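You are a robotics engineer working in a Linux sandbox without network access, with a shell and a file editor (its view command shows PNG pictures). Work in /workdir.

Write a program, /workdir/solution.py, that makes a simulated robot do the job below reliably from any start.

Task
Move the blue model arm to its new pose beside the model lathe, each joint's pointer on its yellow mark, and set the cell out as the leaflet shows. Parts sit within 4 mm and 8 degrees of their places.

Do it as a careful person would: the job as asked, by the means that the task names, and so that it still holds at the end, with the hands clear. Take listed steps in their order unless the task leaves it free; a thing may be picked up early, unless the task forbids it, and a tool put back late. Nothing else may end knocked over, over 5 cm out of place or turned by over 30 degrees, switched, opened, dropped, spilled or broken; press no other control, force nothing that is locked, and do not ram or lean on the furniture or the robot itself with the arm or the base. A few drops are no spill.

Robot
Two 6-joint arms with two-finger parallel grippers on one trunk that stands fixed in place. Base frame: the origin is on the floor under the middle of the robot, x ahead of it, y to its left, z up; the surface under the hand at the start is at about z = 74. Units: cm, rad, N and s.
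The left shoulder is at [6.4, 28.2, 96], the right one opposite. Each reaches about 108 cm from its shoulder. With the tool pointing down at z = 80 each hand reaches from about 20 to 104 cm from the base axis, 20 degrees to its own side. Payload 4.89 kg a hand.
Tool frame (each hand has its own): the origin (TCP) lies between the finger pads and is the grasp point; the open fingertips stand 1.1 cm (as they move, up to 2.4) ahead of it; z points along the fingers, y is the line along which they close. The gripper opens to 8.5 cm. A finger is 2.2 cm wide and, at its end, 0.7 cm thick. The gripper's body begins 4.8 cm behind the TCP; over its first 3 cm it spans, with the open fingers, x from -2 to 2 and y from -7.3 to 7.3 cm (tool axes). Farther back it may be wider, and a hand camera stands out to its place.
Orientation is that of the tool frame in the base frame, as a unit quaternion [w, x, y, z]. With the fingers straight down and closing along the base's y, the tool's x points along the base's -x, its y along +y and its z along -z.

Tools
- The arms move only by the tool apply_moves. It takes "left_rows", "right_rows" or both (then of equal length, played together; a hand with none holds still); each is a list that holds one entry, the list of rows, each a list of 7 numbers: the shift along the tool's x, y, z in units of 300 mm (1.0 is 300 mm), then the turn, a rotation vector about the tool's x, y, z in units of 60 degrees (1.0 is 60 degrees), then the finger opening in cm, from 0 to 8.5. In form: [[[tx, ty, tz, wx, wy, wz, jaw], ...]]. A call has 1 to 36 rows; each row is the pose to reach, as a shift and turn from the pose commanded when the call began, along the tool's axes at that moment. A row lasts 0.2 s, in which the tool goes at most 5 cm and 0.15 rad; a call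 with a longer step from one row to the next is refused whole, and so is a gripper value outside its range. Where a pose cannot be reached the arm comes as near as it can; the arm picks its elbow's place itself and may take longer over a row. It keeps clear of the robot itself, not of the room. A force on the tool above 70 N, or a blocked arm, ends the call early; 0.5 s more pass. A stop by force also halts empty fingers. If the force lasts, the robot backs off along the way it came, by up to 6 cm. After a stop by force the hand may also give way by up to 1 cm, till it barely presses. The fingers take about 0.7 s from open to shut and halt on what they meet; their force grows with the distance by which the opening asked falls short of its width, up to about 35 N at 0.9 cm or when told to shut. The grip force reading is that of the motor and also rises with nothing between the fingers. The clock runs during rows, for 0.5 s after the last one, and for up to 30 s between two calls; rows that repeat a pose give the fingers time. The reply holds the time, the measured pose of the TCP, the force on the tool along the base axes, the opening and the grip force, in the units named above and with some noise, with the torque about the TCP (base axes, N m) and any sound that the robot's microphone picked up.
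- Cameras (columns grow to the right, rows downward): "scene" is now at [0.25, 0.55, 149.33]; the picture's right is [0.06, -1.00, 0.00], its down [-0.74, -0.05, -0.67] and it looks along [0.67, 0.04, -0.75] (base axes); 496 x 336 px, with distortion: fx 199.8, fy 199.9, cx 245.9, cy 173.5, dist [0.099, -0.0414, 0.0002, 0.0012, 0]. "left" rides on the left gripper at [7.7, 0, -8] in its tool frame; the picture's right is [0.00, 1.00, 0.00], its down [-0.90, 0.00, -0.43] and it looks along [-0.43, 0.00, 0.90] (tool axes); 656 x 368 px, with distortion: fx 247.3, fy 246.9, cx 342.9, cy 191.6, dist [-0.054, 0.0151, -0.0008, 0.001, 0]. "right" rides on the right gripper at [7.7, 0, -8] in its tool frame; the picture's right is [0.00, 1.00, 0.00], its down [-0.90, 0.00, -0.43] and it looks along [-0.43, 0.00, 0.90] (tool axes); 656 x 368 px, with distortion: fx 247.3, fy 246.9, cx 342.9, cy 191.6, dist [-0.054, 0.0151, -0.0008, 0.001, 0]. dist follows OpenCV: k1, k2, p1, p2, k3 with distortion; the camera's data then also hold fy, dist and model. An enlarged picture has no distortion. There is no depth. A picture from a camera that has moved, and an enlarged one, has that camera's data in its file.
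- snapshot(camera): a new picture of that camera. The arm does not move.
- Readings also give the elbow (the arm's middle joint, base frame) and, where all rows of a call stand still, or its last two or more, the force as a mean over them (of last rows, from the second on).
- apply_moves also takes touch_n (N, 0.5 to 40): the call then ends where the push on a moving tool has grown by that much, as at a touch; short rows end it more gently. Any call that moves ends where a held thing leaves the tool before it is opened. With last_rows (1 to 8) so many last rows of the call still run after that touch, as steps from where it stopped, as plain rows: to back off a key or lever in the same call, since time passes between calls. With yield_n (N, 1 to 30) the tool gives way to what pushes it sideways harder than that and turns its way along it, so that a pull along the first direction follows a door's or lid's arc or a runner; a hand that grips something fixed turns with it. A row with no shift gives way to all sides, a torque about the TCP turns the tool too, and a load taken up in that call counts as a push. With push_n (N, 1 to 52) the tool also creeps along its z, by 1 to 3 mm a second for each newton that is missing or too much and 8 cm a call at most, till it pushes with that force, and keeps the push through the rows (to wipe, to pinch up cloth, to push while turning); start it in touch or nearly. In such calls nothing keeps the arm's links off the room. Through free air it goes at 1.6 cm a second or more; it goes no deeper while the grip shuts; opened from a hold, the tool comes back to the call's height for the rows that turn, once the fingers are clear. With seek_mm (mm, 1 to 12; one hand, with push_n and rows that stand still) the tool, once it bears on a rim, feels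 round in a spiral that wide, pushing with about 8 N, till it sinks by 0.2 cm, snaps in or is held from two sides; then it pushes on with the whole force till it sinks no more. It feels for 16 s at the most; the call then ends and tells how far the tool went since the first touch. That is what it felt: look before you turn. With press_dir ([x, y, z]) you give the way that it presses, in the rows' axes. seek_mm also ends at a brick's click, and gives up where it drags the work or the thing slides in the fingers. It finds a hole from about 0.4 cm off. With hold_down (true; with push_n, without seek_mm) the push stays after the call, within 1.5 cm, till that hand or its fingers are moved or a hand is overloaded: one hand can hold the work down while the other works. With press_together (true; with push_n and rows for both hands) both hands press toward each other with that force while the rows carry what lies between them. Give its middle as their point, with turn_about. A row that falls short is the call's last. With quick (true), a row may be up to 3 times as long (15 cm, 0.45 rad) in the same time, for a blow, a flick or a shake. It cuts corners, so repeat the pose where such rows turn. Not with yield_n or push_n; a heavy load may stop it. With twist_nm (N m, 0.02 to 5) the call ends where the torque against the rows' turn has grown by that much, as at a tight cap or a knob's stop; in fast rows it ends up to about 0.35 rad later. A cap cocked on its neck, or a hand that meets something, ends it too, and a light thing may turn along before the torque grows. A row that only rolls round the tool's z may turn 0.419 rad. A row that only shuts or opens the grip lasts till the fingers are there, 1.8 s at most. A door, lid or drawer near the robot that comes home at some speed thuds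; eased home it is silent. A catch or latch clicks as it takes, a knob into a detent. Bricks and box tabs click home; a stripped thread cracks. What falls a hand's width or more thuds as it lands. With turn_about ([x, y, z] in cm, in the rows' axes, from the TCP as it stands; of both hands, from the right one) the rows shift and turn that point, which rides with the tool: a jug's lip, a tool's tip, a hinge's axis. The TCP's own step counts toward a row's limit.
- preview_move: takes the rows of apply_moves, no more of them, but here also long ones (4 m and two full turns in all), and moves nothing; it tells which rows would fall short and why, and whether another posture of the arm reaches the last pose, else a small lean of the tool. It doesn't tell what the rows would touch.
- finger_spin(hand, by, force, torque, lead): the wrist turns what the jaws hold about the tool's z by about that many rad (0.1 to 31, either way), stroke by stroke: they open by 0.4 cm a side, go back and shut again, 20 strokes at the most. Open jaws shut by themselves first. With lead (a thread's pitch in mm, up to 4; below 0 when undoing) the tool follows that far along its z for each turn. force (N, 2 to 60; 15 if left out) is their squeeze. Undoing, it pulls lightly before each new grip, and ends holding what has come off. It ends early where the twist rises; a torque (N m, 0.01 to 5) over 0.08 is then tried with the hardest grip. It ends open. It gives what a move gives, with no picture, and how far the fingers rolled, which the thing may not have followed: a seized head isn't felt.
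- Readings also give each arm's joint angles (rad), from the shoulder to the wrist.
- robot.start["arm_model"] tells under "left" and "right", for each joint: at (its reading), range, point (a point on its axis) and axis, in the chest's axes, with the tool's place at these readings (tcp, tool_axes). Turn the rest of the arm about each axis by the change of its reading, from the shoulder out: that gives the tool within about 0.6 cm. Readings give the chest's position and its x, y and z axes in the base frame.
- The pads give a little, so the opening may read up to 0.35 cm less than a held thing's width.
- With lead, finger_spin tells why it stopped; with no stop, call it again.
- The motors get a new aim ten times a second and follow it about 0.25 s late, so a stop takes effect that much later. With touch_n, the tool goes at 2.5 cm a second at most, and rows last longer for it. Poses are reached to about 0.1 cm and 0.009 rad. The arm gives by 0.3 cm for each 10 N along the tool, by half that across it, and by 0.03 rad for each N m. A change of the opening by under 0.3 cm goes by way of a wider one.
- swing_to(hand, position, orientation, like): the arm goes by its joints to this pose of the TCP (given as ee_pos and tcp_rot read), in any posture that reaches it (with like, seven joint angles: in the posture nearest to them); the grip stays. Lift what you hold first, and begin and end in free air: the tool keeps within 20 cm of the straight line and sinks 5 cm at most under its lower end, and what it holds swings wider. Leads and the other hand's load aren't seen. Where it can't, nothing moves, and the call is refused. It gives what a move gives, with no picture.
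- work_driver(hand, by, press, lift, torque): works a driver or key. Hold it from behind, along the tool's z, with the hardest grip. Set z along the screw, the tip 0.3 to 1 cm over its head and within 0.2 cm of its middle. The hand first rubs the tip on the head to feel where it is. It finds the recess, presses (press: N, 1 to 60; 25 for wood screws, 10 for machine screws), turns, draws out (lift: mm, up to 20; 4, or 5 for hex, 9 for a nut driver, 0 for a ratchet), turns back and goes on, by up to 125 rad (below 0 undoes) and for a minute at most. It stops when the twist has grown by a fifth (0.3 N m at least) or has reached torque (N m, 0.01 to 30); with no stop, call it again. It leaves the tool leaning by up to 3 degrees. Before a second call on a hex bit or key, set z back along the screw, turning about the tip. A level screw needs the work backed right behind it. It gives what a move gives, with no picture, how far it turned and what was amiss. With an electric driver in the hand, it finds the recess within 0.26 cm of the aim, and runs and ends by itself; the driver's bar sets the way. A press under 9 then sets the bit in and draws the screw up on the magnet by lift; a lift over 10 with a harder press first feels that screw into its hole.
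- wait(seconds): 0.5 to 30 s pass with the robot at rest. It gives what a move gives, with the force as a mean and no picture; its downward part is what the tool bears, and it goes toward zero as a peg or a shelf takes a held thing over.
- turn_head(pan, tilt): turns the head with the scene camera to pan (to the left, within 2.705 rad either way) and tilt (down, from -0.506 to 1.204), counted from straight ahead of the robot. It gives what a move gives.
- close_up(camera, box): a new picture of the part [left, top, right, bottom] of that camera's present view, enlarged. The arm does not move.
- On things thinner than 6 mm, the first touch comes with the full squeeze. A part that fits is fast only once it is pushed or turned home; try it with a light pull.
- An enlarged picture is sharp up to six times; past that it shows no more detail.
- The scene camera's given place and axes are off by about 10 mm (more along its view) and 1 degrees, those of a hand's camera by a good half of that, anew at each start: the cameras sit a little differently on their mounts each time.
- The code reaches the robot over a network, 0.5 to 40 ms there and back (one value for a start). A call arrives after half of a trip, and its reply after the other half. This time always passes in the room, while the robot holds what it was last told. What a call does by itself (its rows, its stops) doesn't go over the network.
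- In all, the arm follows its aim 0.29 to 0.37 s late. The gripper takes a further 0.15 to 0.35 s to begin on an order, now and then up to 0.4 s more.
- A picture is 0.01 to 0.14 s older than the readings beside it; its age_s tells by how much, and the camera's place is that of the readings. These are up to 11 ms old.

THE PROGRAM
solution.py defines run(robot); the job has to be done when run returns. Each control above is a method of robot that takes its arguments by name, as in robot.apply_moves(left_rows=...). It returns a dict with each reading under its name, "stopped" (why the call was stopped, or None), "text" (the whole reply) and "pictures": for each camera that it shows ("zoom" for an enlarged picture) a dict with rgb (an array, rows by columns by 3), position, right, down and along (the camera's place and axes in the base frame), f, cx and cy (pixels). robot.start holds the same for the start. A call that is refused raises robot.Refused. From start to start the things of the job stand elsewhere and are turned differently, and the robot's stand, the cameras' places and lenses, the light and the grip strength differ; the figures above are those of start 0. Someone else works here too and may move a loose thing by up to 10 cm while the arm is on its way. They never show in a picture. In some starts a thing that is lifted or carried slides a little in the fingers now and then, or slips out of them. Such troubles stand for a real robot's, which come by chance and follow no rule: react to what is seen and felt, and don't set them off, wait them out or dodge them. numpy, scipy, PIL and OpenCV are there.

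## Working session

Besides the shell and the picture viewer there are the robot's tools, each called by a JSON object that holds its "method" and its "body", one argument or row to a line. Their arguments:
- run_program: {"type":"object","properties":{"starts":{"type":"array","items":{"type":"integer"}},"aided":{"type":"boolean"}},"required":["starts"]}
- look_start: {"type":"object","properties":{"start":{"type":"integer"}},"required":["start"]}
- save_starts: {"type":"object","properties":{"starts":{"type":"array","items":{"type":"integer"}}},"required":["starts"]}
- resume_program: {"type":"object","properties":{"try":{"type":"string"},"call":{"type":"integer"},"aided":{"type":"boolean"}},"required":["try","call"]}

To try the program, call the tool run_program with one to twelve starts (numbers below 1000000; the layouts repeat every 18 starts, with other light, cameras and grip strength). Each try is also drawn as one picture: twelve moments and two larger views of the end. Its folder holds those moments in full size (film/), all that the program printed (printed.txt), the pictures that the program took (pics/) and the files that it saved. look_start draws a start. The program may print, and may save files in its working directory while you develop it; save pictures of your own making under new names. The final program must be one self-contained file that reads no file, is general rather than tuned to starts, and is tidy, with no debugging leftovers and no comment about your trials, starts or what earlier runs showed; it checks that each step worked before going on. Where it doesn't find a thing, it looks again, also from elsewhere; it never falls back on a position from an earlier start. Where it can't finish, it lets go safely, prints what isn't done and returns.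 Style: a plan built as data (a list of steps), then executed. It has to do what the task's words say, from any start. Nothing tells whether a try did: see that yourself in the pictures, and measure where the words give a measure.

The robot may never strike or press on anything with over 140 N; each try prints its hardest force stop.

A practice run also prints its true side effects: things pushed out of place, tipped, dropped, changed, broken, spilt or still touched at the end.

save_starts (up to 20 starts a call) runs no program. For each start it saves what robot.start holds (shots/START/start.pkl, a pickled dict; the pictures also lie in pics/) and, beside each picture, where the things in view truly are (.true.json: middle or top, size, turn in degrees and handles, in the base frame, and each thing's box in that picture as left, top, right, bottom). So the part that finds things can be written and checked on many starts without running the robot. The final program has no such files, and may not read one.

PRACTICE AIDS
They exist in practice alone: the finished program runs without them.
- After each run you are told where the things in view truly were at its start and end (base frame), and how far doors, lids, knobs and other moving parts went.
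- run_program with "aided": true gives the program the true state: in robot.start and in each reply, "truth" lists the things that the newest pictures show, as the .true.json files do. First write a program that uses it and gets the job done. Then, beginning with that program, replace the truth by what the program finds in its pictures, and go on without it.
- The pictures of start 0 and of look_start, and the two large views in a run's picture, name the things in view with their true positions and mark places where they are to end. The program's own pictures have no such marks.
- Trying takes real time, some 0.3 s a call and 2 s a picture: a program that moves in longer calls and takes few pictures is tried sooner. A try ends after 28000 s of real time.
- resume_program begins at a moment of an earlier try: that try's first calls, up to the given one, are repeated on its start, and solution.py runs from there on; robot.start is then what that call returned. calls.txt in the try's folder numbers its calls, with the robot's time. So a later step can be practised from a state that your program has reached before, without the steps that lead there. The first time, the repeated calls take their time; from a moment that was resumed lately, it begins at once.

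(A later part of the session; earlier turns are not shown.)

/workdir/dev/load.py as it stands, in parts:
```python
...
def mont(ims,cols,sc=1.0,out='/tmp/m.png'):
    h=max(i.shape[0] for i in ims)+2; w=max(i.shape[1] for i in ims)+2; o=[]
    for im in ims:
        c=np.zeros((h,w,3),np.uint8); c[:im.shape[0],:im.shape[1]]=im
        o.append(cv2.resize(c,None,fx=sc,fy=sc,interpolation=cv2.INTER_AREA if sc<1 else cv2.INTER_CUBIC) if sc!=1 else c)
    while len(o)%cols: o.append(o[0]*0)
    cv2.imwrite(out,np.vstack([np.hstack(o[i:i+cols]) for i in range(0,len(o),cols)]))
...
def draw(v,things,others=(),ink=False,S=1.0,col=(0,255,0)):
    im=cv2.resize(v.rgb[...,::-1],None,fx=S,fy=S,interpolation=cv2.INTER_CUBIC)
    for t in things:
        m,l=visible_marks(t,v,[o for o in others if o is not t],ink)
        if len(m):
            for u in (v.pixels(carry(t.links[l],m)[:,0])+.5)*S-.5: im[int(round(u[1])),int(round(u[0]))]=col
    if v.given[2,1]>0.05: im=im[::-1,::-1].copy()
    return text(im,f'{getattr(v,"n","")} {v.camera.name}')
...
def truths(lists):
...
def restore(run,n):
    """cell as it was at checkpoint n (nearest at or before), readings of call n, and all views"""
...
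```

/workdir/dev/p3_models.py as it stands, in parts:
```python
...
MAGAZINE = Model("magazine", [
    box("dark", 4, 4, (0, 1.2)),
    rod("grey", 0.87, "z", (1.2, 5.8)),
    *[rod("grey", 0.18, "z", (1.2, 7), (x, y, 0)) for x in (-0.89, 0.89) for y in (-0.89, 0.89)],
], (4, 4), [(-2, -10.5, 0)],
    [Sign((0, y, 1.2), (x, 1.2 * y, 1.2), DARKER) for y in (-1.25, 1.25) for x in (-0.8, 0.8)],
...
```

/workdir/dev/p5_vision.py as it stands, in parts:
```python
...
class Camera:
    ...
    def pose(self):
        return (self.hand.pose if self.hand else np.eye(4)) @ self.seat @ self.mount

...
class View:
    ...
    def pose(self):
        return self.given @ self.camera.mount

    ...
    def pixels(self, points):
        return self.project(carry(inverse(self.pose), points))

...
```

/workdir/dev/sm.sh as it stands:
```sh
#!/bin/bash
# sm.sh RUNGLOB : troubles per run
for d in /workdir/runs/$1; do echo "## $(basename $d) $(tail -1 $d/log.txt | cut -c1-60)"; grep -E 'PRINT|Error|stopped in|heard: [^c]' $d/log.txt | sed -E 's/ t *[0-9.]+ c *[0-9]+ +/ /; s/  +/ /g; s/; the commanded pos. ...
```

{"method": "run_program", "body": {
  "starts": [98,104,99,106,96,97,95,91,105,107,101,92],
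  "aided": true
}}

```text
start 98: the program ran to its end; ended at 1207 s after 519 calls; force stops 0; side effects: none; picture: runs/024_start98/film.png
truly, at the start (base frame, cm): model plinth middle [52.5, -31.2, 75.6], turned -178.0 degrees; model station middle [61.6, -24.8, 77.9], turned -49.0 degrees; model drilling machine middle [73.3, -25.2, 82.2], turned 8.0 degrees; model magazine middle [81.7, 31.5, 77.5], turned 150.0 degrees; model fence middle [57.6, 32.1, 79.0], turned -112.0 degrees; model fence middle [68.0, 45.6, 79.0], turned -96.0 degrees; blue model arm middle [65.9, 5.0, 76.3], turned -165.0 degrees; model forearm middle [67.0, 5.3, 87.9], turned to 60.0 degrees (shut -75.0, open 60.0); model upper arm middle [69.0, 5.9, 86.9], turned to -30.0 degrees (shut -60.0, open 75.0); model wrist middle [61.4, 3.8, 84.0], turned to 15.0 degrees (shut -90.0, open 90.0); model turret middle [65.9, 5.0, 80.3], turned to 0.0 degrees (shut -165.0, open 165.0); model leaflet middle [95.9, 5.0, 98.3], turned -90.0 degrees
truly, at the end (base frame, cm): model plinth middle [55.5, -2.5, 76.8], turned -90.0 degrees; model station middle [61.5, -10.0, 79.1], turned -90.0 degrees; model drilling machine middle [72.8, -11.5, 83.4], turned -90.0 degrees; model magazine middle [53.5, 7.0, 78.7], turned 90.0 degrees; model fence middle [56.0, -15.5, 80.2], turned -90.0 degrees; model fence middle [56.0, 24.3, 80.2], turned -90.0 degrees; blue model arm middle [55.5, -2.5, 78.5], turned -90.0 degrees
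truly, parts that move: model forearm turns from -75 (shut) to 60 (open) degrees: 60 at the start, 14.9 to 60 on the way, 15.5 at the end; model upper arm turns from -60 (shut) to 75 (open) degrees: -30 at the start, -30.2 to 30.6 on the way, 30.4 at the end; model wrist turns from -90 (shut) to 90 (open) degrees: 15 at the start, -45.7 to 17 on the way, -44.8 at the end; model turret turns from -165 (shut) to 165 (open) degrees: 0 at the start, -0.4 to 135 on the way, 135 at the end
1 troubles; The cell is set out.

start 104: the program ran to its end; ended at 1213 s after 530 calls; force stops 0; side effects: none; picture: runs/024_start104/film.png
truly, at the start (base frame, cm): model plinth middle [64.5, -40.0, 75.6], turned -51.0 degrees; model station middle [70.0, -29.5, 77.9], turned -178.0 degrees; model drilling machine middle [81.5, -35.7, 82.2], turned -78.0 degrees; model magazine middle [75.9, 44.9, 77.5], turned -104.0 degrees; model fence middle [93.1, 29.3, 79.0], turned -125.0 degrees; model fence middle [78.7, 30.7, 79.0], turned -79.0 degrees; blue model arm middle [80.8, 13.0, 76.3], turned 85.0 degrees; model forearm middle [80.7, 11.8, 87.9], turned to 60.0 degrees (shut -75.0, open 60.0); model upper arm middle [80.6, 9.7, 86.9], turned to -30.0 degrees (shut -60.0, open 75.0); model wrist middle [81.2, 17.5, 84.0], turned to 15.0 degrees (shut -90.0, open 90.0)
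truly, at the end (base frame, cm): model plinth middle [70.5, -7.5, 76.8], turned -90.0 degrees; model station middle [76.5, -15.0, 79.1], turned -90.0 degrees; model drilling machine middle [87.8, -16.5, 83.4], turned -90.0 degrees; model magazine middle [68.5, 2.0, 78.7], turned -90.0 degrees; model fence middle [71.0, 19.3, 80.2], turned -90.0 degrees; model fence middle [71.0, -20.4, 80.2], turned -90.0 degrees; blue model arm middle [70.5, -7.5, 78.5], turned -90.0 degrees
truly, parts that move: model forearm turns from -75 (shut) to 60 (open) degrees: 60 at the start, 14.4 to 60 on the way, 15.3 at the end; model upper arm turns from -60 (shut) to 75 (open) degrees: -30 at the start, -30.5 to 30.8 on the way, 30.8 at the end; model wrist turns from -90 (shut) to 90 (open) degrees: 15 at the start, -48 to 15.1 on the way, -44.8 at the end; model turret turns from -165 (shut) to 165 (open) degrees: 0 at the start, -0.6 to 134.9 on the way, 134.9 at the end
0 troubles; The cell is set out.

start 99: the program ran to its end; ended at 1194 s after 533 calls; force stops 0; side effects: none; picture: runs/024_start99/film.png
truly, at the start (base frame, cm): model plinth middle [63.2, -40.3, 75.6], turned 147.0 degrees; model station middle [64.3, -24.3, 77.9], turned -148.0 degrees; model drilling machine middle [78.2, -25.6, 82.2], turned 101.0 degrees; model magazine middle [53.8, 32.9, 77.5], turned -97.0 degrees; model fence middle [64.5, 35.3, 79.0], turned -77.0 degrees; model fence middle [64.7, 46.0, 79.0], turned -119.0 degrees; blue model arm middle [60.2, -2.1, 76.3], turned -129.0 degrees; model upper arm middle [62.2, 0.4, 86.9], turned to -30.0 degrees (shut -60.0, open 75.0); model forearm middle [60.9, -1.2, 87.9], turned to 60.0 degrees (shut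 -75.0, open 60.0); model wrist middle [57.3, -5.7, 84.0], turned to 15.0 degrees (shut -90.0, open 90.0); model turret middle [60.2, -2.1, 80.3], turned to 0.0 degrees (shut -165.0, open 165.0)
truly, at the end (base frame, cm): model plinth middle [55.5, -2.5, 76.8], turned -90.0 degrees; model station middle [61.5, -10.0, 79.1], turned -90.0 degrees; model drilling machine middle [72.8, -11.5, 83.4], turned -90.0 degrees; model magazine middle [53.5, 7.0, 78.7], turned -90.0 degrees; model fence middle [56.0, -15.5, 80.2], turned -90.0 degrees; model fence middle [56.0, 24.3, 80.2], turned -90.0 degrees; blue model arm middle [55.5, -2.5, 78.5], turned -89.0 degrees
truly, parts that move: model upper arm turns from -60 (shut) to 75 (open) degrees: -30 at the start, -32.2 to 31.2 on the way, 30.4 at the end; model forearm turns from -75 (shut) to 60 (open) degrees: 60 at the start, 15.2 to 60 on the way, 15.5 at the end; model wrist turns from -90 (shut) to 90 (open) degrees: 15 at the start, -46.7 to 15.2 on the way, -44.8 at the end; model turret turns from -165 (shut) to 165 (open) degrees: 0 at the start, -1 to 134.3 on the way, 134.3 at the end
0 troubles; The cell is set out.

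start 106: the program ran to its end; ended at 1181 s after 578 calls; force stops 0; side effects: none; picture: runs/024_start106/film.png
truly, at the start (base frame, cm): model plinth middle [50.3, -35.0, 75.6], turned 70.0 degrees; model station middle [62.3, -38.5, 77.9], turned -76.0 degrees; model drilling machine middle [74.5, -34.0, 82.2], turned 71.0 degrees; model magazine middle [71.0, 41.1, 77.5], turned -76.0 degrees; model fence middle [61.6, 27.9, 79.0], turned -74.0 degrees; model fence middle [79.0, 30.2, 79.0], turned -65.0 degrees; blue model arm middle [60.7, -4.5, 76.3], turned -179.0 degrees; model forearm middle [61.8, -4.4, 87.9], turned to 60.0 degrees (shut -75.0, open 60.0); model upper arm middle [64.0, -4.4, 86.9], turned to -30.0 degrees (shut -60.0, open 75.0); model wrist middle [56.1, -4.5, 84.0], turned to 15.0 degrees (shut -90.0, open 90.0); model turret middle [60.7, -4.5, 80.3], turned to 0.0 degrees (shut -165.0, open 165.0)
truly, at the end (base frame, cm): model plinth middle [55.5, -7.5, 76.8], turned -90.0 degrees; model station middle [61.5, -15.0, 79.1], turned -90.0 degrees; model drilling machine middle [72.8, -16.5, 83.4], turned -90.0 degrees; model magazine middle [53.5, 2.0, 78.7], turned -90.0 degrees; model fence middle [56.0, -20.5, 80.2], turned -90.0 degrees; model fence middle [56.0, 19.3, 80.2], turned -90.0 degrees; blue model arm middle [55.5, -7.5, 78.5], turned -89.0 degrees
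truly, parts that move: model forearm turns from -75 (shut) to 60 (open) degrees: 60 at the start, 14 to 60 on the way, 16.5 at the end; model upper arm turns from -60 (shut) to 75 (open) degrees: -30 at the start, -30.3 to 31.2 on the way, 30.1 at the end; model wrist turns from -90 (shut) to 90 (open) degrees: 15 at the start, -46 to 15.1 on the way, -44.8 at the end; model turret turns from -165 (shut) to 165 (open) degrees: 0 at the start, -0.8 to 134.8 on the way, 134.8 at the end
1 troubles; The cell is set out.

start 96: the program ran to its end; ended at 1051 s after 514 calls; force stops 0; side effects: none; picture: runs/024_start96/film.png
truly, at the start (base frame, cm): model plinth middle [45.5, -46.1, 75.6], turned -91.0 degrees; model station middle [75.5, -41.7, 77.9], turned 66.0 degrees; model drilling machine middle [72.0, -33.0, 82.2], turned 91.0 degrees; model magazine middle [50.0, 30.3, 77.5], turned -140.0 degrees; model fence middle [57.2, 24.0, 79.0], turned -87.0 degrees; model fence middle [67.2, 32.5, 79.0], turned -94.0 degrees; blue model arm middle [41.5, 5.5, 75.7], turned 80.0 degrees; model forearm middle [38.6, 4.2, 86.9], turned to 60.0 degrees (shut -75.0, open 60.0); model wrist middle [40.5, 9.9, 83.5], turned to 15.0 degrees (shut -90.0, open 90.0); model upper arm middle [38.4, 2.1, 85.8], turned to -31.3 degrees (shut -60.0, open 75.0); model turret middle [40.6, 5.5, 79.6], turned to -0.2 degrees (shut -165.0, open 165.0); model leaflet middle [90.8, -3.8, 98.3], turned -89.0 degrees
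truly, at the end (base frame, cm): model plinth middle [50.5, -12.4, 76.8], turned -90.0 degrees; model station middle [56.5, -20.0, 79.1], turned -90.0 degrees; model drilling machine middle [67.8, -21.5, 83.4], turned -90.0 degrees; model magazine middle [48.5, -3.0, 78.7], turned -90.0 degrees; model fence middle [51.0, -25.5, 80.2], turned -90.0 degrees; model fence middle [51.0, 14.3, 80.2], turned -90.0 degrees; blue model arm middle [50.5, -12.4, 78.5], turned -90.0 degrees
truly, parts that move: model forearm turns from -75 (shut) to 60 (open) degrees: 60 at the start, 14.8 to 60 on the way, 15.6 at the end; model wrist turns from -90 (shut) to 90 (open) degrees: 15 at the start, -47.7 to 15.2 on the way, -44.8 at the end; model upper arm turns from -60 (shut) to 75 (open) degrees: -31.3 at the start, -31.3 to 30.6 on the way, 30.6 at the end; model turret turns from -165 (shut) to 165 (open) degrees: -0.2 at the start, -0.4 to 134.8 on the way, 134.8 at the end
0 troubles; The cell is set out.

start 97: the program ran to its end; ended at 1138 s after 549 calls; force stops 0; side effects: none; picture: runs/024_start97/film.png
truly, at the start (base frame, cm): model plinth middle [74.6, -37.1, 75.6], turned 171.0 degrees; model station middle [66.7, -49.0, 77.9], turned -123.0 degrees; model drilling machine middle [88.0, -39.2, 82.2], turned 91.0 degrees; model magazine middle [84.1, 24.9, 77.5], turned -29.0 degrees; model fence middle [66.6, 20.8, 79.0], turned -97.0 degrees; model fence middle [83.0, 33.6, 79.0], turned -63.0 degrees; blue model arm middle [61.5, 30.5, 75.1], turned 89.0 degrees; model forearm middle [61.5, 29.1, 86.7], turned to 60.0 degrees (shut -75.0, open 60.0); model upper arm middle [61.4, 27.0, 85.6], turned to -32.0 degrees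 (shut -60.0, open 75.0); model wrist middle [61.5, 35.0, 82.9], turned to 15.3 degrees (shut -90.0, open 90.0); model turret middle [61.5, 30.5, 79.1], turned to -0.0 degrees (shut -165.0, open 165.0)
truly, at the end (base frame, cm): model plinth middle [60.5, -12.5, 76.8], turned -90.0 degrees; model station middle [66.5, -20.0, 79.1], turned -90.0 degrees; model drilling machine middle [77.8, -21.5, 83.4], turned -90.0 degrees; model magazine middle [58.5, -3.0, 78.7], turned -90.0 degrees; model fence middle [61.0, -25.5, 80.2], turned -90.0 degrees; model fence middle [61.0, 14.3, 80.2], turned -90.0 degrees; blue model arm middle [60.6, -12.5, 78.5], turned -90.0 degrees
truly, parts that move: model forearm turns from -75 (shut) to 60 (open) degrees: 60 at the start, 14.3 to 60 on the way, 15.5 at the end; model upper arm turns from -60 (shut) to 75 (open) degrees: -32 at the start, -32 to 30.7 on the way, 30.2 at the end; model wrist turns from -90 (shut) to 90 (open) degrees: 15.3 at the start, -46.9 to 15.3 on the way, -44.8 at the end; model turret turns from -165 (shut) to 165 (open) degrees: -0 at the start, -0.9 to 134.8 on the way, 134.8 at the end
0 troubles; The cell is set out.

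start 95: the program ran to its end; ended at 1115 s after 533 calls; force stops 0; side effects: none; picture: runs/024_start95/film.png
truly, at the start (base frame, cm): model plinth middle [67.7, -41.0, 75.6], turned -41.0 degrees; model station middle [79.1, -53.3, 77.9], turned 4.0 degrees; model drilling machine middle [80.4, -42.6, 82.2], turned 25.0 degrees; model magazine middle [66.6, 23.5, 77.5], turned 168.0 degrees; model fence middle [80.0, 19.5, 79.0], turned -87.0 degrees; model fence middle [83.1, 26.5, 79.0], turned -78.0 degrees; blue model arm middle [74.4, 5.4, 76.3], turned 52.0 degrees; model forearm middle [73.7, 4.5, 87.9], turned to 60.0 degrees (shut -75.0, open 60.0); model upper arm middle [72.4, 2.8, 86.9], turned to -30.0 degrees (shut -60.0, open 75.0); model wrist middle [77.2, 9.0, 84.0], turned to 15.0 degrees (shut -90.0, open 90.0); model turret middle [74.4, 5.4, 80.3], turned to 0.0 degrees (shut -165.0, open 165.0)
truly, at the end (base frame, cm): model plinth middle [65.5, -17.5, 76.8], turned -90.0 degrees; model station middle [71.5, -25.0, 79.1], turned -90.0 degrees; model drilling machine middle [82.8, -26.5, 83.4], turned -90.0 degrees; model magazine middle [63.5, -8.0, 78.7], turned 90.0 degrees; model fence middle [66.0, -30.5, 80.2], turned -90.0 degrees; model fence middle [66.0, 9.3, 80.2], turned -90.0 degrees; blue model arm middle [65.5, -17.5, 78.5], turned -90.0 degrees
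truly, parts that move: model forearm turns from -75 (shut) to 60 (open) degrees: 60 at the start, 14.4 to 60 on the way, 15.3 at the end; model upper arm turns from -60 (shut) to 75 (open) degrees: -30 at the start, -30.7 to 30.8 on the way, 30.8 at the end; model wrist turns from -90 (shut) to 90 (open) degrees: 15 at the start, -46.4 to 15.1 on the way, -44.8 at the end; model turret turns from -165 (shut) to 165 (open) degrees: 0 at the start, -1.2 to 134.7 on the way, 134.7 at the end
1 troubles; The cell is set out.

start 91: the program ran to its end; ended at 991 s after 476 calls; force stops 0; side effects: none; picture: runs/024_start91/film.png
truly, at the start (base frame, cm): model plinth middle [70.6, -31.9, 75.6], turned 64.0 degrees; model station middle [66.0, -41.1, 77.9], turned 14.0 degrees; model drilling machine middle [76.9, -43.0, 82.2], turned 65.0 degrees; model magazine middle [52.0, 26.8, 77.5], turned -142.0 degrees; model fence middle [75.0, 24.8, 79.0], turned -119.0 degrees; model fence middle [62.8, 28.9, 79.0], turned -117.0 degrees; blue model arm middle [58.5, 6.0, 76.3], turned -49.0 degrees; model forearm middle [57.7, 6.9, 87.9], turned to 60.0 degrees (shut -75.0, open 60.0); model upper arm middle [56.3, 8.5, 86.9], turned to -30.0 degrees (shut -60.0, open 75.0); model wrist middle [61.5, 2.6, 84.0], turned to 15.0 degrees (shut -90.0, open 90.0); model turret middle [58.5, 6.0, 80.3], turned to 0.0 degrees (shut -165.0, open 165.0)
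truly, at the end (base frame, cm): model plinth middle [55.5, -12.4, 76.8], turned -90.0 degrees; model station middle [61.5, -20.0, 79.1], turned -90.0 degrees; model drilling machine middle [72.8, -21.5, 83.4], turned -90.0 degrees; model magazine middle [53.5, -3.0, 78.7], turned -90.0 degrees; model fence middle [56.0, -25.5, 80.2], turned -90.0 degrees; model fence middle [56.0, 14.3, 80.2], turned -90.0 degrees; blue model arm middle [55.5, -12.4, 78.5], turned -90.0 degrees
truly, parts that move: model forearm turns from -75 (shut) to 60 (open) degrees: 60 at the start, 14.9 to 60 on the way, 15.5 at the end; model upper arm turns from -60 (shut) to 75 (open) degrees: -30 at the start, -30.4 to 30.6 on the way, 30.4 at the end; model wrist turns from -90 (shut) to 90 (open) degrees: 15 at the start, -46.9 to 15.2 on the way, -44.8 at the end; model turret turns from -165 (shut) to 165 (open) degrees: 0 at the start, -0.4 to 135 on the way, 135 at the end
0 troubles; The cell is set out.

start 105: the program ran to its end; ended at 1083 s after 485 calls; force stops 0; side effects: none; picture: runs/024_start105/film.png
truly, at the start (base frame, cm): model plinth middle [47.5, -30.6, 75.6], turned -161.0 degrees; model station middle [65.3, -32.1, 77.9], turned 1.0 degrees; model drilling machine middle [80.2, -25.4, 82.2], turned 1.0 degrees; model magazine middle [55.9, 36.2, 77.5], turned 17.0 degrees; model fence middle [77.8, 30.5, 79.0], turned -91.0 degrees; model fence middle [66.6, 42.1, 79.0], turned -108.0 degrees; blue model arm middle [65.5, 15.2, 76.3], turned -78.0 degrees; model forearm middle [65.2, 16.3, 87.9], turned to 60.0 degrees (shut -75.0, open 60.0); model upper arm middle [64.8, 18.4, 86.9], turned to -30.0 degrees (shut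 -60.0, open 75.0); model wrist middle [66.4, 10.7, 84.0], turned to 15.0 degrees (shut -90.0, open 90.0); model turret middle [65.5, 15.2, 80.3], turned to 0.0 degrees (shut -165.0, open 165.0)
truly, at the end (base frame, cm): model plinth middle [55.5, -2.5, 76.8], turned -90.0 degrees; model station middle [61.5, -10.0, 79.1], turned -89.0 degrees; model drilling machine middle [72.8, -11.5, 83.4], turned -90.0 degrees; model magazine middle [53.5, 7.0, 78.7], turned 90.0 degrees; model fence middle [56.0, -15.5, 80.2], turned -90.0 degrees; model fence middle [56.0, 24.3, 80.2], turned -90.0 degrees; blue model arm middle [55.5, -2.5, 78.5], turned -90.0 degrees
truly, parts that move: model forearm turns from -75 (shut) to 60 (open) degrees: 60 at the start, 14.2 to 60 on the way, 15.4 at the end; model upper arm turns from -60 (shut) to 75 (open) degrees: -30 at the start, -30.3 to 30.7 on the way, 30.4 at the end; model wrist turns from -90 (shut) to 90 (open) degrees: 15 at the start, -44.8 to 15.1 on the way, -44.8 at the end; model turret turns from -165 (shut) to 165 (open) degrees: 0 at the start, -0.1 to 135 on the way, 135 at the end
0 troubles; The cell is set out.

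start 107: the program ran to its end; ended at 1051 s after 495 calls; force stops 0; side effects: none; picture: runs/024_start107/film.png
truly, at the start (base frame, cm): model plinth middle [55.4, -34.7, 75.6], turned -123.0 degrees; model station middle [62.3, -24.1, 77.9], turned -155.0 degrees; model drilling machine middle [74.1, -36.2, 82.2], turned -164.0 degrees; model magazine middle [54.6, 37.0, 77.5], turned -85.0 degrees; model fence middle [72.7, 33.1, 79.0], turned -102.0 degrees; model fence middle [79.2, 38.5, 79.0], turned -83.0 degrees; blue model arm middle [65.5, 13.1, 76.3], turned 22.0 degrees; model forearm middle [64.4, 12.7, 87.9], turned to 60.0 degrees (shut -75.0, open 60.0); model upper arm middle [62.4, 11.9, 86.9], turned to -30.0 degrees (shut -60.0, open 75.0); model wrist middle [69.7, 14.9, 84.0], turned to 15.0 degrees (shut -90.0, open 90.0); model turret middle [65.5, 13.1, 80.3], turned to 0.0 degrees (shut -165.0, open 165.0)
truly, at the end (base frame, cm): model plinth middle [60.5, -2.5, 76.8], turned -90.0 degrees; model station middle [66.5, -10.0, 79.1], turned -90.0 degrees; model drilling machine middle [77.8, -11.5, 83.4], turned -90.0 degrees; model magazine middle [58.5, 7.0, 78.7], turned -90.0 degrees; model fence middle [61.0, -15.5, 80.2], turned -90.0 degrees; model fence middle [61.0, 24.3, 80.2], turned -90.0 degrees; blue model arm middle [60.5, -2.4, 78.5], turned -89.0 degrees
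truly, parts that move: model forearm turns from -75 (shut) to 60 (open) degrees: 60 at the start, 13.6 to 60 on the way, 15.3 at the end; model upper arm turns from -60 (shut) to 75 (open) degrees: -30 at the start, -30.1 to 31.4 on the way, 31.4 at the end; model wrist turns from -90 (shut) to 90 (open) degrees: 15 at the start, -47.7 to 15.1 on the way, -44.8 at the end; model turret turns from -165 (shut) to 165 (open) degrees: 0 at the start, -0.2 to 134.3 on the way, 134.3 at the end
0 troubles; The cell is set out.

start 101: the program ran to its end; ended at 1022 s after 483 calls; force stops 0; side effects: none; picture: runs/024_start101/film.png
truly, at the start (base frame, cm): model plinth middle [53.6, -32.1, 75.6], turned 73.0 degrees; model station middle [56.4, -22.1, 77.9], turned -84.0 degrees; model drilling machine middle [81.5, -22.5, 82.2], turned -116.0 degrees; model magazine middle [69.5, 52.0, 77.5], turned 43.0 degrees; model fence middle [61.8, 38.3, 79.0], turned -86.0 degrees; model fence middle [56.2, 47.6, 79.0], turned -97.0 degrees; blue model arm middle [61.0, 5.9, 76.3], turned -88.0 degrees; model forearm middle [61.0, 7.1, 87.9], turned to 60.0 degrees (shut -75.0, open 60.0); model upper arm middle [60.9, 9.2, 86.9], turned to -30.0 degrees (shut -60.0, open 75.0); model wrist middle [61.2, 1.4, 84.0], turned to 15.0 degrees (shut -90.0, open 90.0); model turret middle [61.0, 5.9, 80.3], turned to 0.0 degrees (shut -165.0, open 165.0); model leaflet middle [90.7, 10.2, 98.3], turned -90.0 degrees
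truly, at the end (base frame, cm): model plinth middle [50.5, 2.5, 76.8], turned -90.0 degrees; model station middle [56.5, -5.0, 79.1], turned -90.0 degrees; model drilling machine middle [67.8, -6.5, 83.4], turned -90.0 degrees; model magazine middle [48.5, 12.0, 78.7], turned 90.0 degrees; model fence middle [51.0, -10.5, 80.2], turned -90.0 degrees; model fence middle [51.0, 29.3, 80.2], turned -90.0 degrees; blue model arm middle [50.5, 2.4, 78.5], turned -89.0 degrees
truly, parts that move: model forearm turns from -75 (shut) to 60 (open) degrees: 60 at the start, 15.4 to 60 on the way, 15.8 at the end; model upper arm turns from -60 (shut) to 75 (open) degrees: -30 at the start, -30.1 to 31.2 on the way, 30.5 at the end; model wrist turns from -90 (shut) to 90 (open) degrees: 15 at the start, -46.9 to 15.2 on the way, -44.8 at the end; model turret turns from -165 (shut) to 165 (open) degrees: 0 at the start, -0.5 to 134.2 on the way, 134.2 at the end
0 troubles; The cell is set out.

start 92: the program ran to its end; ended at 1112 s after 519 calls; force stops 0; side effects: none; picture: runs/024_start92/film.png
truly, at the start (base frame, cm): model plinth middle [73.5, -37.4, 75.6], turned 132.0 degrees; model station middle [61.2, -47.4, 77.9], turned 22.0 degrees; model drilling machine middle [89.1, -46.3, 82.2], turned 41.0 degrees; model magazine middle [90.0, 21.2, 77.5], turned -66.0 degrees; model fence middle [80.7, 17.5, 79.0], turned -109.0 degrees; model fence middle [70.4, 31.0, 79.0], turned -106.0 degrees; blue model arm middle [71.0, -5.8, 76.3], turned 117.0 degrees; model wrist middle [68.9, -1.7, 84.0], turned to 15.0 degrees (shut -90.0, open 90.0); model forearm middle [71.5, -6.8, 87.9], turned to 60.0 degrees (shut -75.0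, open 60.0); model upper arm middle [72.5, -8.7, 86.9], turned to -30.0 degrees (shut -60.0, open 75.0); model turret middle [71.0, -5.8, 80.3], turned to 0.0 degrees (shut -165.0, open 165.0)
truly, at the end (base frame, cm): model plinth middle [65.5, -17.5, 76.8], turned -90.0 degrees; model station middle [71.5, -25.0, 79.1], turned -90.0 degrees; model drilling machine middle [82.8, -26.5, 83.4], turned -90.0 degrees; model magazine middle [63.5, -8.0, 78.7], turned -89.0 degrees; model fence middle [80.7, 17.5, 79.0], turned -109.0 degrees; model fence middle [70.4, 31.0, 79.0], turned -106.0 degrees; blue model arm middle [65.5, -17.5, 78.5], turned -91.0 degrees
truly, parts that move: model wrist turns from -90 (shut) to 90 (open) degrees: 15 at the start, -48.9 to 15.1 on the way, -44.8 at the end; model forearm turns from -75 (shut) to 60 (open) degrees: 60 at the start, 14.4 to 60 on the way, 15.4 at the end; model upper arm turns from -60 (shut) to 75 (open) degrees: -30 at the start, -30.4 to 30.7 on the way, 30.7 at the end; model turret turns from -165 (shut) to 165 (open) degrees: 0 at the start, -0.3 to 135.8 on the way, 135.3 at the end
6 troubles; Not done: set the magazine on its pegs; set the ri
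```

```bash
cd /workdir; N=12 dev/sm.sh '024_*'; grep -v ' bo ' runs/024_start92/log.txt | awk '/STEP set the magazine/{f=1} f' | cut -c1-210 | sed -E 's/ t *[0-9.]+ c *[0-9]+ +/ /; s/  +/ /g' | grep -v "send\|follow_load" | tail -90
```

```text
## 024_start101 real 1403 cpu 163
 483 The cell is set out.
## 024_start104 real 1846 cpu 331
 530 The cell is set out.
## 024_start105 real 1549 cpu 192
 485 The cell is set out.
## 024_start106 real 1612 cpu 187
 75 set the plinth on its pegs: the plinth stands 6.0 cm and 14 degrees from where it was seen
 578 The cell is set out.
## 024_start107 real 1612 cpu 187
 495 The cell is set out.
## 024_start91 real 1346 cpu 165
 476 The cell is set out.
## 024_start92 real 1591 cpu 203
 36 set the plinth on its pegs: the scene camera does not show the magazine where it stood
 361 set the magazine on its pegs: the scene camera does not show the magazine where it stood
 388 send left 7 {} False miss [-0.03 -0.08 0.1 ] 0.1 F [ 0. -0.2 1.1] gap 1.31 row 7 (left hand): the held thing left the tool
 388 TROUBLE in carry_over row 7 (left hand): the held thing left the tool
 388 set the magazine on its pegs: row 7 (left hand): the held thing left the tool
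 398 set the magazine on its pegs: the scene camera does not show the magazine where it stood
 412 set the magazine on its pegs: the pictures do not show the magazine where it was
 421 set the magazine on its pegs: the scene camera does not show the magazine where it stood
 511 send left 5 {'push_n': 10, 'seek_mm': 4} False miss [-0.3 0.09 -0.48] 0.4 F [-0.5 0.3 0.7] gap 1.17 row 5 (left hand): the held thing left the tool
 519 Not done: set the magazine on its pegs; set the right fence on its pegs; set the left fence on its pegs; look the cell over
## 024_start95 real 1587 cpu 201
 110 set the arm on the plinth: the arm is no longer in the fingers as it was; they are 2.1 cm apart
 111 send right 10 {'touch_n': 6} False miss [0.11 0.12 1.65] 0.4 F [ 0.5 0.5 -2.1] gap 2.08 row 6 (right hand): the force on the tool changed by as much as was asked
 533 The cell is set out.
## 024_start96 real 1377 cpu 169
 514 The cell is set out.
## 024_start97 real 1638 cpu 210
 549 The cell is set out.
## 024_start98 real 1755 cpu 300
 83 set the arm on the plinth: the right hand fell short of its aim
 519 The cell is set out.
## 024_start99 real 1656 cpu 239
 533 The cell is set out.
 438 < grip gap 2.18
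 438 > review magazine
 440 < credit True sup 0.97 n 229 fill [24.54 20.34]
 440 < track magazine [-33.38 11.4 -1.2 ] yaw -179.6 lean 0.0 ERR [-0.07 -0.05 0. 0.34] true tilt 0
 444 < credit True sup 0.82 n 668 fill [50.82 46.55]
 444 < credit True sup 0.82 n 668 fill [50.74 46.56]
 444 < credit True sup 0.84 n 653 fill [50.47 46.39]
 444 < credit True sup 0.82 n 655 fill [51.1 45.94]
 444 < track magazine [-33.37 11.39 0.8 ] yaw -179.7 lean 0.1 ERR [ 0.02 -0.06 -0. 0.28] true tilt 0
 444 > carry_over left False
 446 < credit True sup 0.97 n 229 fill [18.47 20.35]
 446 < track magazine [-33.78 6.5 1.31] yaw -179.7 lean 0.1 ERR [-0.07 -0.05 0.01 0.25] true tilt 0
 448 < credit True sup 0.98 n 166 fill [12.06 14.75]
 448 < track magazine [-34.02 1.5 1.74] yaw -179.7 lean 0.2 ERR [ 0.03 -0. 0.04 0.31] true tilt 0
 450 < credit True sup 0.97 n 225 fill [26.9 20.25]
 450 < track magazine [-32.02 -2.51 1.43] yaw -179.8 lean 0.5 ERR [ 0.03 -0. -0.07 0.17] true tilt 0
 452 < credit True sup 0.96 n 229 fill [32.67 20.38]
 452 < track magazine [-27.66 -4.1 1.46] yaw -179.8 lean 0.2 ERR [ 0.04 -0.07 -0.04 0.2 ] true tilt 0
 454 < credit False sup 0.47 n 224 fill [-8.18 20.13]
 454 < credit False sup 0.49 n 223 fill [-3.85 20.42]
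 456 < credit False sup 0.43 n 724 fill [-0.76 50.85]
 456 < credit False sup 0.48 n 709 fill [ 0.58 48.91]
 456 < credit True sup 0.67 n 597 fill [60.56 46.45]
 456 < credit True sup 0.73 n 608 fill [57.6 46.47]
 456 < track magazine [-24.4 -5.51 -1.18] yaw -179.7 lean 0.3 ERR [0.02 0.17 0.02 9.24] true tilt 0
 460 < credit True sup 0.68 n 696 fill [69.05 56. ]
 460 < credit True sup 0.67 n 677 fill [70.82 56.13]
 460 < credit True sup 0.65 n 673 fill [71.11 56.36]
 460 < credit True sup 0.67 n 679 fill [70.98 55.95]
 460 < track magazine [-26.36 -5.4 0.75] yaw -179.9 lean 0.8 ERR [0.03 0.14 0.05 9.06] true tilt 0
 460 > set_down left
 462 < set_down off goal [ 0.13 -0.2 0.06 -0.16 0.27 -0.24]
 462 > release left
 464 > examine left magazine
 468 < credit True sup 0.94 n 649 fill [47.35 43.95]
 468 < examine magazine [-26.4 -5.39 -1.2 ] yaw 171.3 lean 0.0 ERR [0.04 0.07 0. 0.3 ] true tilt 0 seated None doubtful False
 468 === STEP set the magazine on its pegs
 468 > set_out magazine (-2, -10.5, 0)
 470 > review
 471 < next_carry [magazine left g10 to [ -2. -10.5 0. ] 180 cost 0.3]
 471 > perform [magazine left g10 to [ -2. -10.5 0. ] 180 cost 0.3]
 471 > grip left magazine
 475 < credit True sup 0.98 n 230 fill [22.06 19.95]
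 475 < track magazine [-26.37 -5.34 -1.2 ] yaw 170.6 lean 0.0 ERR [ 0.09 0.04 0. -0.42] true tilt 0
 478 < credit True sup 0.96 n 227 fill [20.67 20.78]
 478 < track magazine [-26.34 -5.36 -1.2 ] yaw 170.4 lean 0.0 ERR [ 0.07 0.02 0. -0.66] true tilt 0
 480 < grip gap 2.17
 480 > review magazine
 482 < credit True sup 0.97 n 225 fill [22.37 19.96]
 482 < track magazine [-26.26 -5.39 -1.2 ] yaw 169.7 lean 0.0 ERR [ 0.05 -0.06 0. -0.29] true tilt 0
 486 < credit True sup 0.78 n 648 fill [65.28 50.55]
 486 < credit True sup 0.78 n 647 fill [66.26 50.54]
 486 < credit True sup 0.78 n 648 fill [66.42 50.54]
 486 < credit True sup 0.80 n 648 fill [66.45 50.38]
 486 < track magazine [-26.36 -5.27 0.82] yaw 169.7 lean 0.2 ERR [-0.04 0.03 0.02 -0.31] true tilt 0
 486 > carry_over left False
 488 < credit True sup 0.97 n 229 fill [33.07 20.64]
 488 < track magazine [-22.22 -6.49 1.55] yaw 175.0 lean 0.3 ERR [ 0.04 -0.01 -0.05 0. ] true tilt 0
 490 < credit True sup 0.97 n 235 fill [21.55 20.59]
 490 < track magazine [-18.26 -7.42 2.35] yaw 179.7 lean 0.3 ERR [ 0.01 -0.06 0.05 -0.27] true tilt 0
 492 < credit True sup 0.96 n 229 fill [26.94 20.72]
 492 < track magazine [-14.11 -8.55 3.23] yaw -175.3 lean 0.3 ERR [-0.02 -0.02 0.03 -0.31] true tilt 0
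 494 < credit True sup 0.97 n 229 fill [25.12 20.38]
 494 < track magazine [-10.06 -9.11 3.13] yaw -176.4 lean 0.1 ERR [ 0.02 -0.06 0.03 -0.44] true tilt 0
 496 < credit True sup 0.95 n 231 fill [27.64 20.29]
 496 < track magazine [-6.25 -9.85 3.21] yaw -178.2 lean 0.2 ERR [ 0.08 0.03 0.01 -0.19] true tilt 0
 500 < credit False sup 0.48 n 511 fill [ 9.03 35.85]
 500 < credit False sup 0.49 n 529 fill [12.49 36.24]
 500 < credit True sup 0.79 n 504 fill [66.59 38.61]
 500 < credit True sup 0.63 n 520 fill [57.49 37.22]
 500 < track magazine [ -4.33 -10.19 0.77] yaw 179.9 lean 19.2 ERR [-0.16 1.11 0.77 -0.07] true tilt 19
 504 < credit True sup 0.56 n 704 fill [57.82 50.22]
 504 < credit True sup 0.59 n 671 fill [63.57 49.85]
 504 < credit True sup 0.63 n 583 fill [67.66 47.05]
 504 < credit True sup 0.67 n 668 fill [74.57 47.58]
 504 < track magazine [ -2.6 -10.41 2.95] yaw 177.7 lean 3.0 ERR [ 0.02 0.28 0.25 -2.32] true tilt 8
 508 < credit True sup 0.68 n 678 fill [74.95 47.62]
 508 < credit True sup 0.63 n 695 fill [68.78 49.41]
 508 < credit True sup 0.65 n 698 fill [70.65 49.07]
 508 < credit True sup 0.68 n 690 fill [74.64 49.39]
 508 < track magazine [ -2.18 -10.44 3.13] yaw 179.2 lean 1.2 ERR [-0.02 0.16 0.13 -2.84] true tilt 5
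 508 > set_down left
 511 < set_down off goal [ 0.17 0.16 0.29 -0.02 0.02 -0.01]
 511 > release left
 513 > examine left magazine
 517 < credit True sup 0.76 n 651 fill [59.35 44.49]
 517 < examine magazine [ -2.05 -10.67 0. ] yaw 174.8 lean 0.0 ERR [-0.15 0.13 0. -6.21] true tilt 0 seated None doubtful False
 517 > let_go
 519 PRINT Not done: set the magazine on its pegs; set the right fence on its pegs; set the left fence on its pegs; look the cell over
real 1591 cpu 203
```

```bash
cd /workdir; F() { grep -v ' bo ' runs/$1/log.txt | awk -v a=$2 -v b=$3 '$1>=a && $1<=b' | sed -E 's/ t *[0-9.]+ c *[0-9]+ +/ /; s/  +/ /g; s/; the commanded pos.*//' | cut -c1-170; }; F 024_start92 30 46 | grep -v send | tail -22; echo; F 024_start92 356 437 | grep -v "send.*True\|follow_load" 
```

```text
 35 < credit True sup 0.81 n 947 fill [274.2 145.4]
 35 < credit True sup 0.84 n 915 fill [337.89 184.83]
 35 < credit True sup 0.90 n 783 fill [484.53 260.02]
 35 < credit True sup 0.82 n 1350 fill [ 83.55 104.17]
 35 < survey 
 35 === STEP set the plinth on its pegs
 35 > set_out plinth (7.5, -8.5, 0)
 35 > review
 36 TROUBLE in review the scene camera does not show the magazine where it stood
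 36 PRINT set the plinth on its pegs: the scene camera does not show the magazine where it stood
 36 > let_go
 36 === STEP find the parts
 36 > find_missing
 40 < credit True sup 0.87 n 579 fill [36.54 35.45]
 40 === STEP set the plinth on its pegs
 40 > set_out plinth (7.5, -8.5, 0)
 41 > review
 42 < next_carry [plinth right g6 to [ 7.5 -8.5 0. ] 0 cost 1.2]
 42 > perform [plinth right g6 to [ 7.5 -8.5 0. ] 0 cost 1.2]
 42 > grip right plinth
 46 < credit True sup 0.98 n 161 fill [66.93 33.8 ]
 46 < track plinth [27.44 -0.47 -1.2 ] yaw -138.5 lean 0.0 ERR [ 0.04 0.03 0. -0.54] true tilt 0

 359 < credit True sup 0.98 n 486 fill [29.26 35.42]
 359 < examine magazine [-29.66 16.68 -1.2 ] yaw -156.0 lean 0.0 ERR [ 0.01 0.03 0. -0.06] true tilt 0 seated None doubtful False
 359 === STEP set the magazine on its pegs
 359 > set_out magazine (-2, -10.5, 0)
 360 > review
 361 TROUBLE in review the scene camera does not show the magazine where it stood
 361 PRINT set the magazine on its pegs: the scene camera does not show the magazine where it stood
 361 > let_go
 361 === STEP find the parts
 361 > find_missing
 365 < credit True sup 0.88 n 594 fill [36.73 35.53]
 365 === STEP set the magazine on its pegs
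 365 > set_out magazine (-2, -10.5, 0)
 366 > review
 367 < next_carry [magazine left g9 to [ -2. -10.5 0. ] 180 cost 3.4]
 367 > perform [magazine left g9 to [ -2. -10.5 0. ] 180 cost 3.4]
 367 > grip left magazine
 370 < credit True sup 1.00 n 236 fill [15. 17.14]
 370 < track magazine [-29.64 16.7 -1.2 ] yaw -156.2 lean 0.0 ERR [ 0.03 0.01 0. -0.24] true tilt 0
 373 < credit True sup 0.98 n 215 fill [19.02 18.87]
 373 < track magazine [-29.63 16.69 -1.2 ] yaw -156.4 lean 0.0 ERR [ 0.02 -0. 0. -0.43] true tilt 0
 375 < grip gap 2.14
 375 > review magazine
 377 < credit True sup 0.96 n 202 fill [19.62 16.65]
 377 < track magazine [-29.56 16.72 -1.2 ] yaw -156.6 lean 0.0 ERR [0.06 0.03 0. 0.35] true tilt 0
 381 < credit True sup 0.93 n 366 fill [23.39 31.16]
 381 < track magazine [-29.62 16.56 0.85] yaw -156.6 lean 0.1 ERR [-0.01 -0.01 0.05 -0.64] true tilt 0
 381 > carry_over left False
 383 < credit True sup 0.96 n 216 fill [15.5 17.19]
 383 < track magazine [-31.58 13.01 0.83] yaw -164.0 lean 0.6 ERR [ 0.04 0.05 0.03 -0.05] true tilt 0
 385 < credit True sup 0.97 n 224 fill [13.74 17.07]
 385 < track magazine [-33.89 9.21 0.62] yaw -171.9 lean 0.4 ERR [0.05 0.06 0.02 0.05] true tilt 0
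 387 < credit True sup 0.97 n 231 fill [10.82 16.58]
 387 < track magazine [-36.06 5.46 0.71] yaw 179.9 lean 0.2 ERR [-0.01 -0.07 0.01 -0.07] true tilt 0
 388 send left 7 {} False miss [-0.03 -0.08 0.1 ] 0.1 F [ 0. -0.2 1.1] gap 1.31 stopped in row 7 (left hand): the held thing left the tool
 388 TROUBLE in carry_over stopped in row 7 (left hand): the held thing left the tool
 388 PRINT set the magazine on its pegs: stopped in row 7 (left hand): the held thing left the tool
 388 > let_go
 388 > release left
 390 === STEP find the parts
 390 > find_missing
 396 < credit False sup 0.49 n 939 fill [26.61 52.59]
 396 < credit False sup 0.49 n 953 fill [26.69 52.58]
 396 < credit False sup 0.28 n 931 fill [-31.84 53.26]
 396 < credit False sup 0.32 n 952 fill [-39.31 52.44]
 396 < credit False sup 0.45 n 937 fill [21.95 51.36]
 396 < credit True sup 0.77 n 940 fill [41.14 51.82]
 396 < credit True sup 0.77 n 938 fill [40.94 51.87]
 396 === STEP set the magazine on its pegs
 396 > set_out magazine (-2, -10.5, 0)
 397 > review
 398 TROUBLE in review the scene camera does not show the magazine where it stood
 398 PRINT set the magazine on its pegs: the scene camera does not show the magazine where it stood
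 398 > let_go
 398 === STEP find the parts
 398 > find_missing
 404 < credit True sup 0.80 n 939 fill [43.36 51.54]
 404 === STEP set the magazine on its pegs
 404 > set_out magazine (-2, -10.5, 0)
 405 > review
 406 < next_carry [magazine left g6 to [ -2. -10.5 0. ] 180 cost 2.0]
 406 > perform [magazine left g6 to [ -2. -10.5 0. ] 180 cost 2.0]
 406 > grip left magazine
 410 < credit False sup 0.05 n 264 fill [-32.35 16.18]
 410 < credit False sup 0.06 n 264 fill [-32.39 16.2 ]
 412 < credit False sup 0.02 n 899 fill [-120.1 60.07]
 412 < credit False sup 0.03 n 883 fill [-119.32 59.66]
 412 < credit False sup 0.17 n 721 fill [-87.58 52.46]
 412 < credit False sup 0.61 n 569 fill [-24.42 43.93]
 412 < track None
 412 TROUBLE in grip the pictures do not show the magazine where it was
 412 PRINT set the magazine on its pegs: the pictures do not show the magazine where it was
 412 > let_go
 412 === STEP find the parts
 412 > find_missing
 419 < credit False sup 0.01 n 938 fill [-102.65 51.49]
 419 < credit False sup 0.02 n 925 fill [-101.63 51.11]
 419 < credit False sup 0.01 n 943 fill [-103.04 51.61]
 419 < credit False sup 0.01 n 940 fill [-101.69 50.94]
 419 < credit False sup 0.23 n 492 fill [-74.94 38.12]
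 419 < credit False sup 0.28 n 846 fill [20.11 17.76]
 419 < credit True sup 0.81 n 964 fill [44.08 56.24]
 419 === STEP set the magazine on its pegs
 419 > set_out magazine (-2, -10.5, 0)
 420 > review
 421 TROUBLE in review the scene camera does not show the magazine where it stood
 421 PRINT set the magazine on its pegs: the scene camera does not show the magazine where it stood
 421 > let_go
 421 === STEP find the parts
 421 > find_missing
 427 < credit True sup 0.77 n 958 fill [53.13 52.84]
 427 === STEP set the magazine on its pegs
 427 > set_out magazine (-2, -10.5, 0)
 428 > review
 429 < next_carry [magazine left g7 to [ -2. -10.5 0. ] 180 cost 2.2]
 429 > perform [magazine left g7 to [ -2. -10.5 0. ] 180 cost 2.2]
 429 > grip left magazine
 433 < credit True sup 0.98 n 238 fill [15.02 20.15]
 433 < track magazine [-33.36 11.34 -1.2 ] yaw 179.8 lean 0.0 ERR [-0.03 0.03 0. -0.27] true tilt 0
 436 < credit True sup 0.97 n 239 fill [18.92 21.27]
 436 < track magazine [-33.38 11.32 -1.2 ] yaw -180.0 lean 0.0 ERR [-0.04 0.05 0. -0.01] true tilt 0
```

```bash
cd /workdir; cat > /tmp/v4.py <<'E'
exec(open('/workdir/dev/load.py').read())
c,views=restore('024_start92',468)
ims=[]
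for n in (361,398,421,515,517):
    n=max(k for k in views if k<=n); v=views[n]; T=[t for t in truths([v.truth]) if t.model is MAGAZINE]
    im=draw(v,[]); 
    if v.camera.name=='scene' and T:
        p=v.pixels(T[0].pose[None,:3,3])[0].astype(int); im=cv2.resize(im[max(p[1]-60,0):p[1]+40,max(p[0]-70,0):p[0]+70],None,fx=4,fy=4)
    ims.append(im)
mont(ims,3,0.8)
E
python3 /tmp/v4.py
```

```text
(no output)
```

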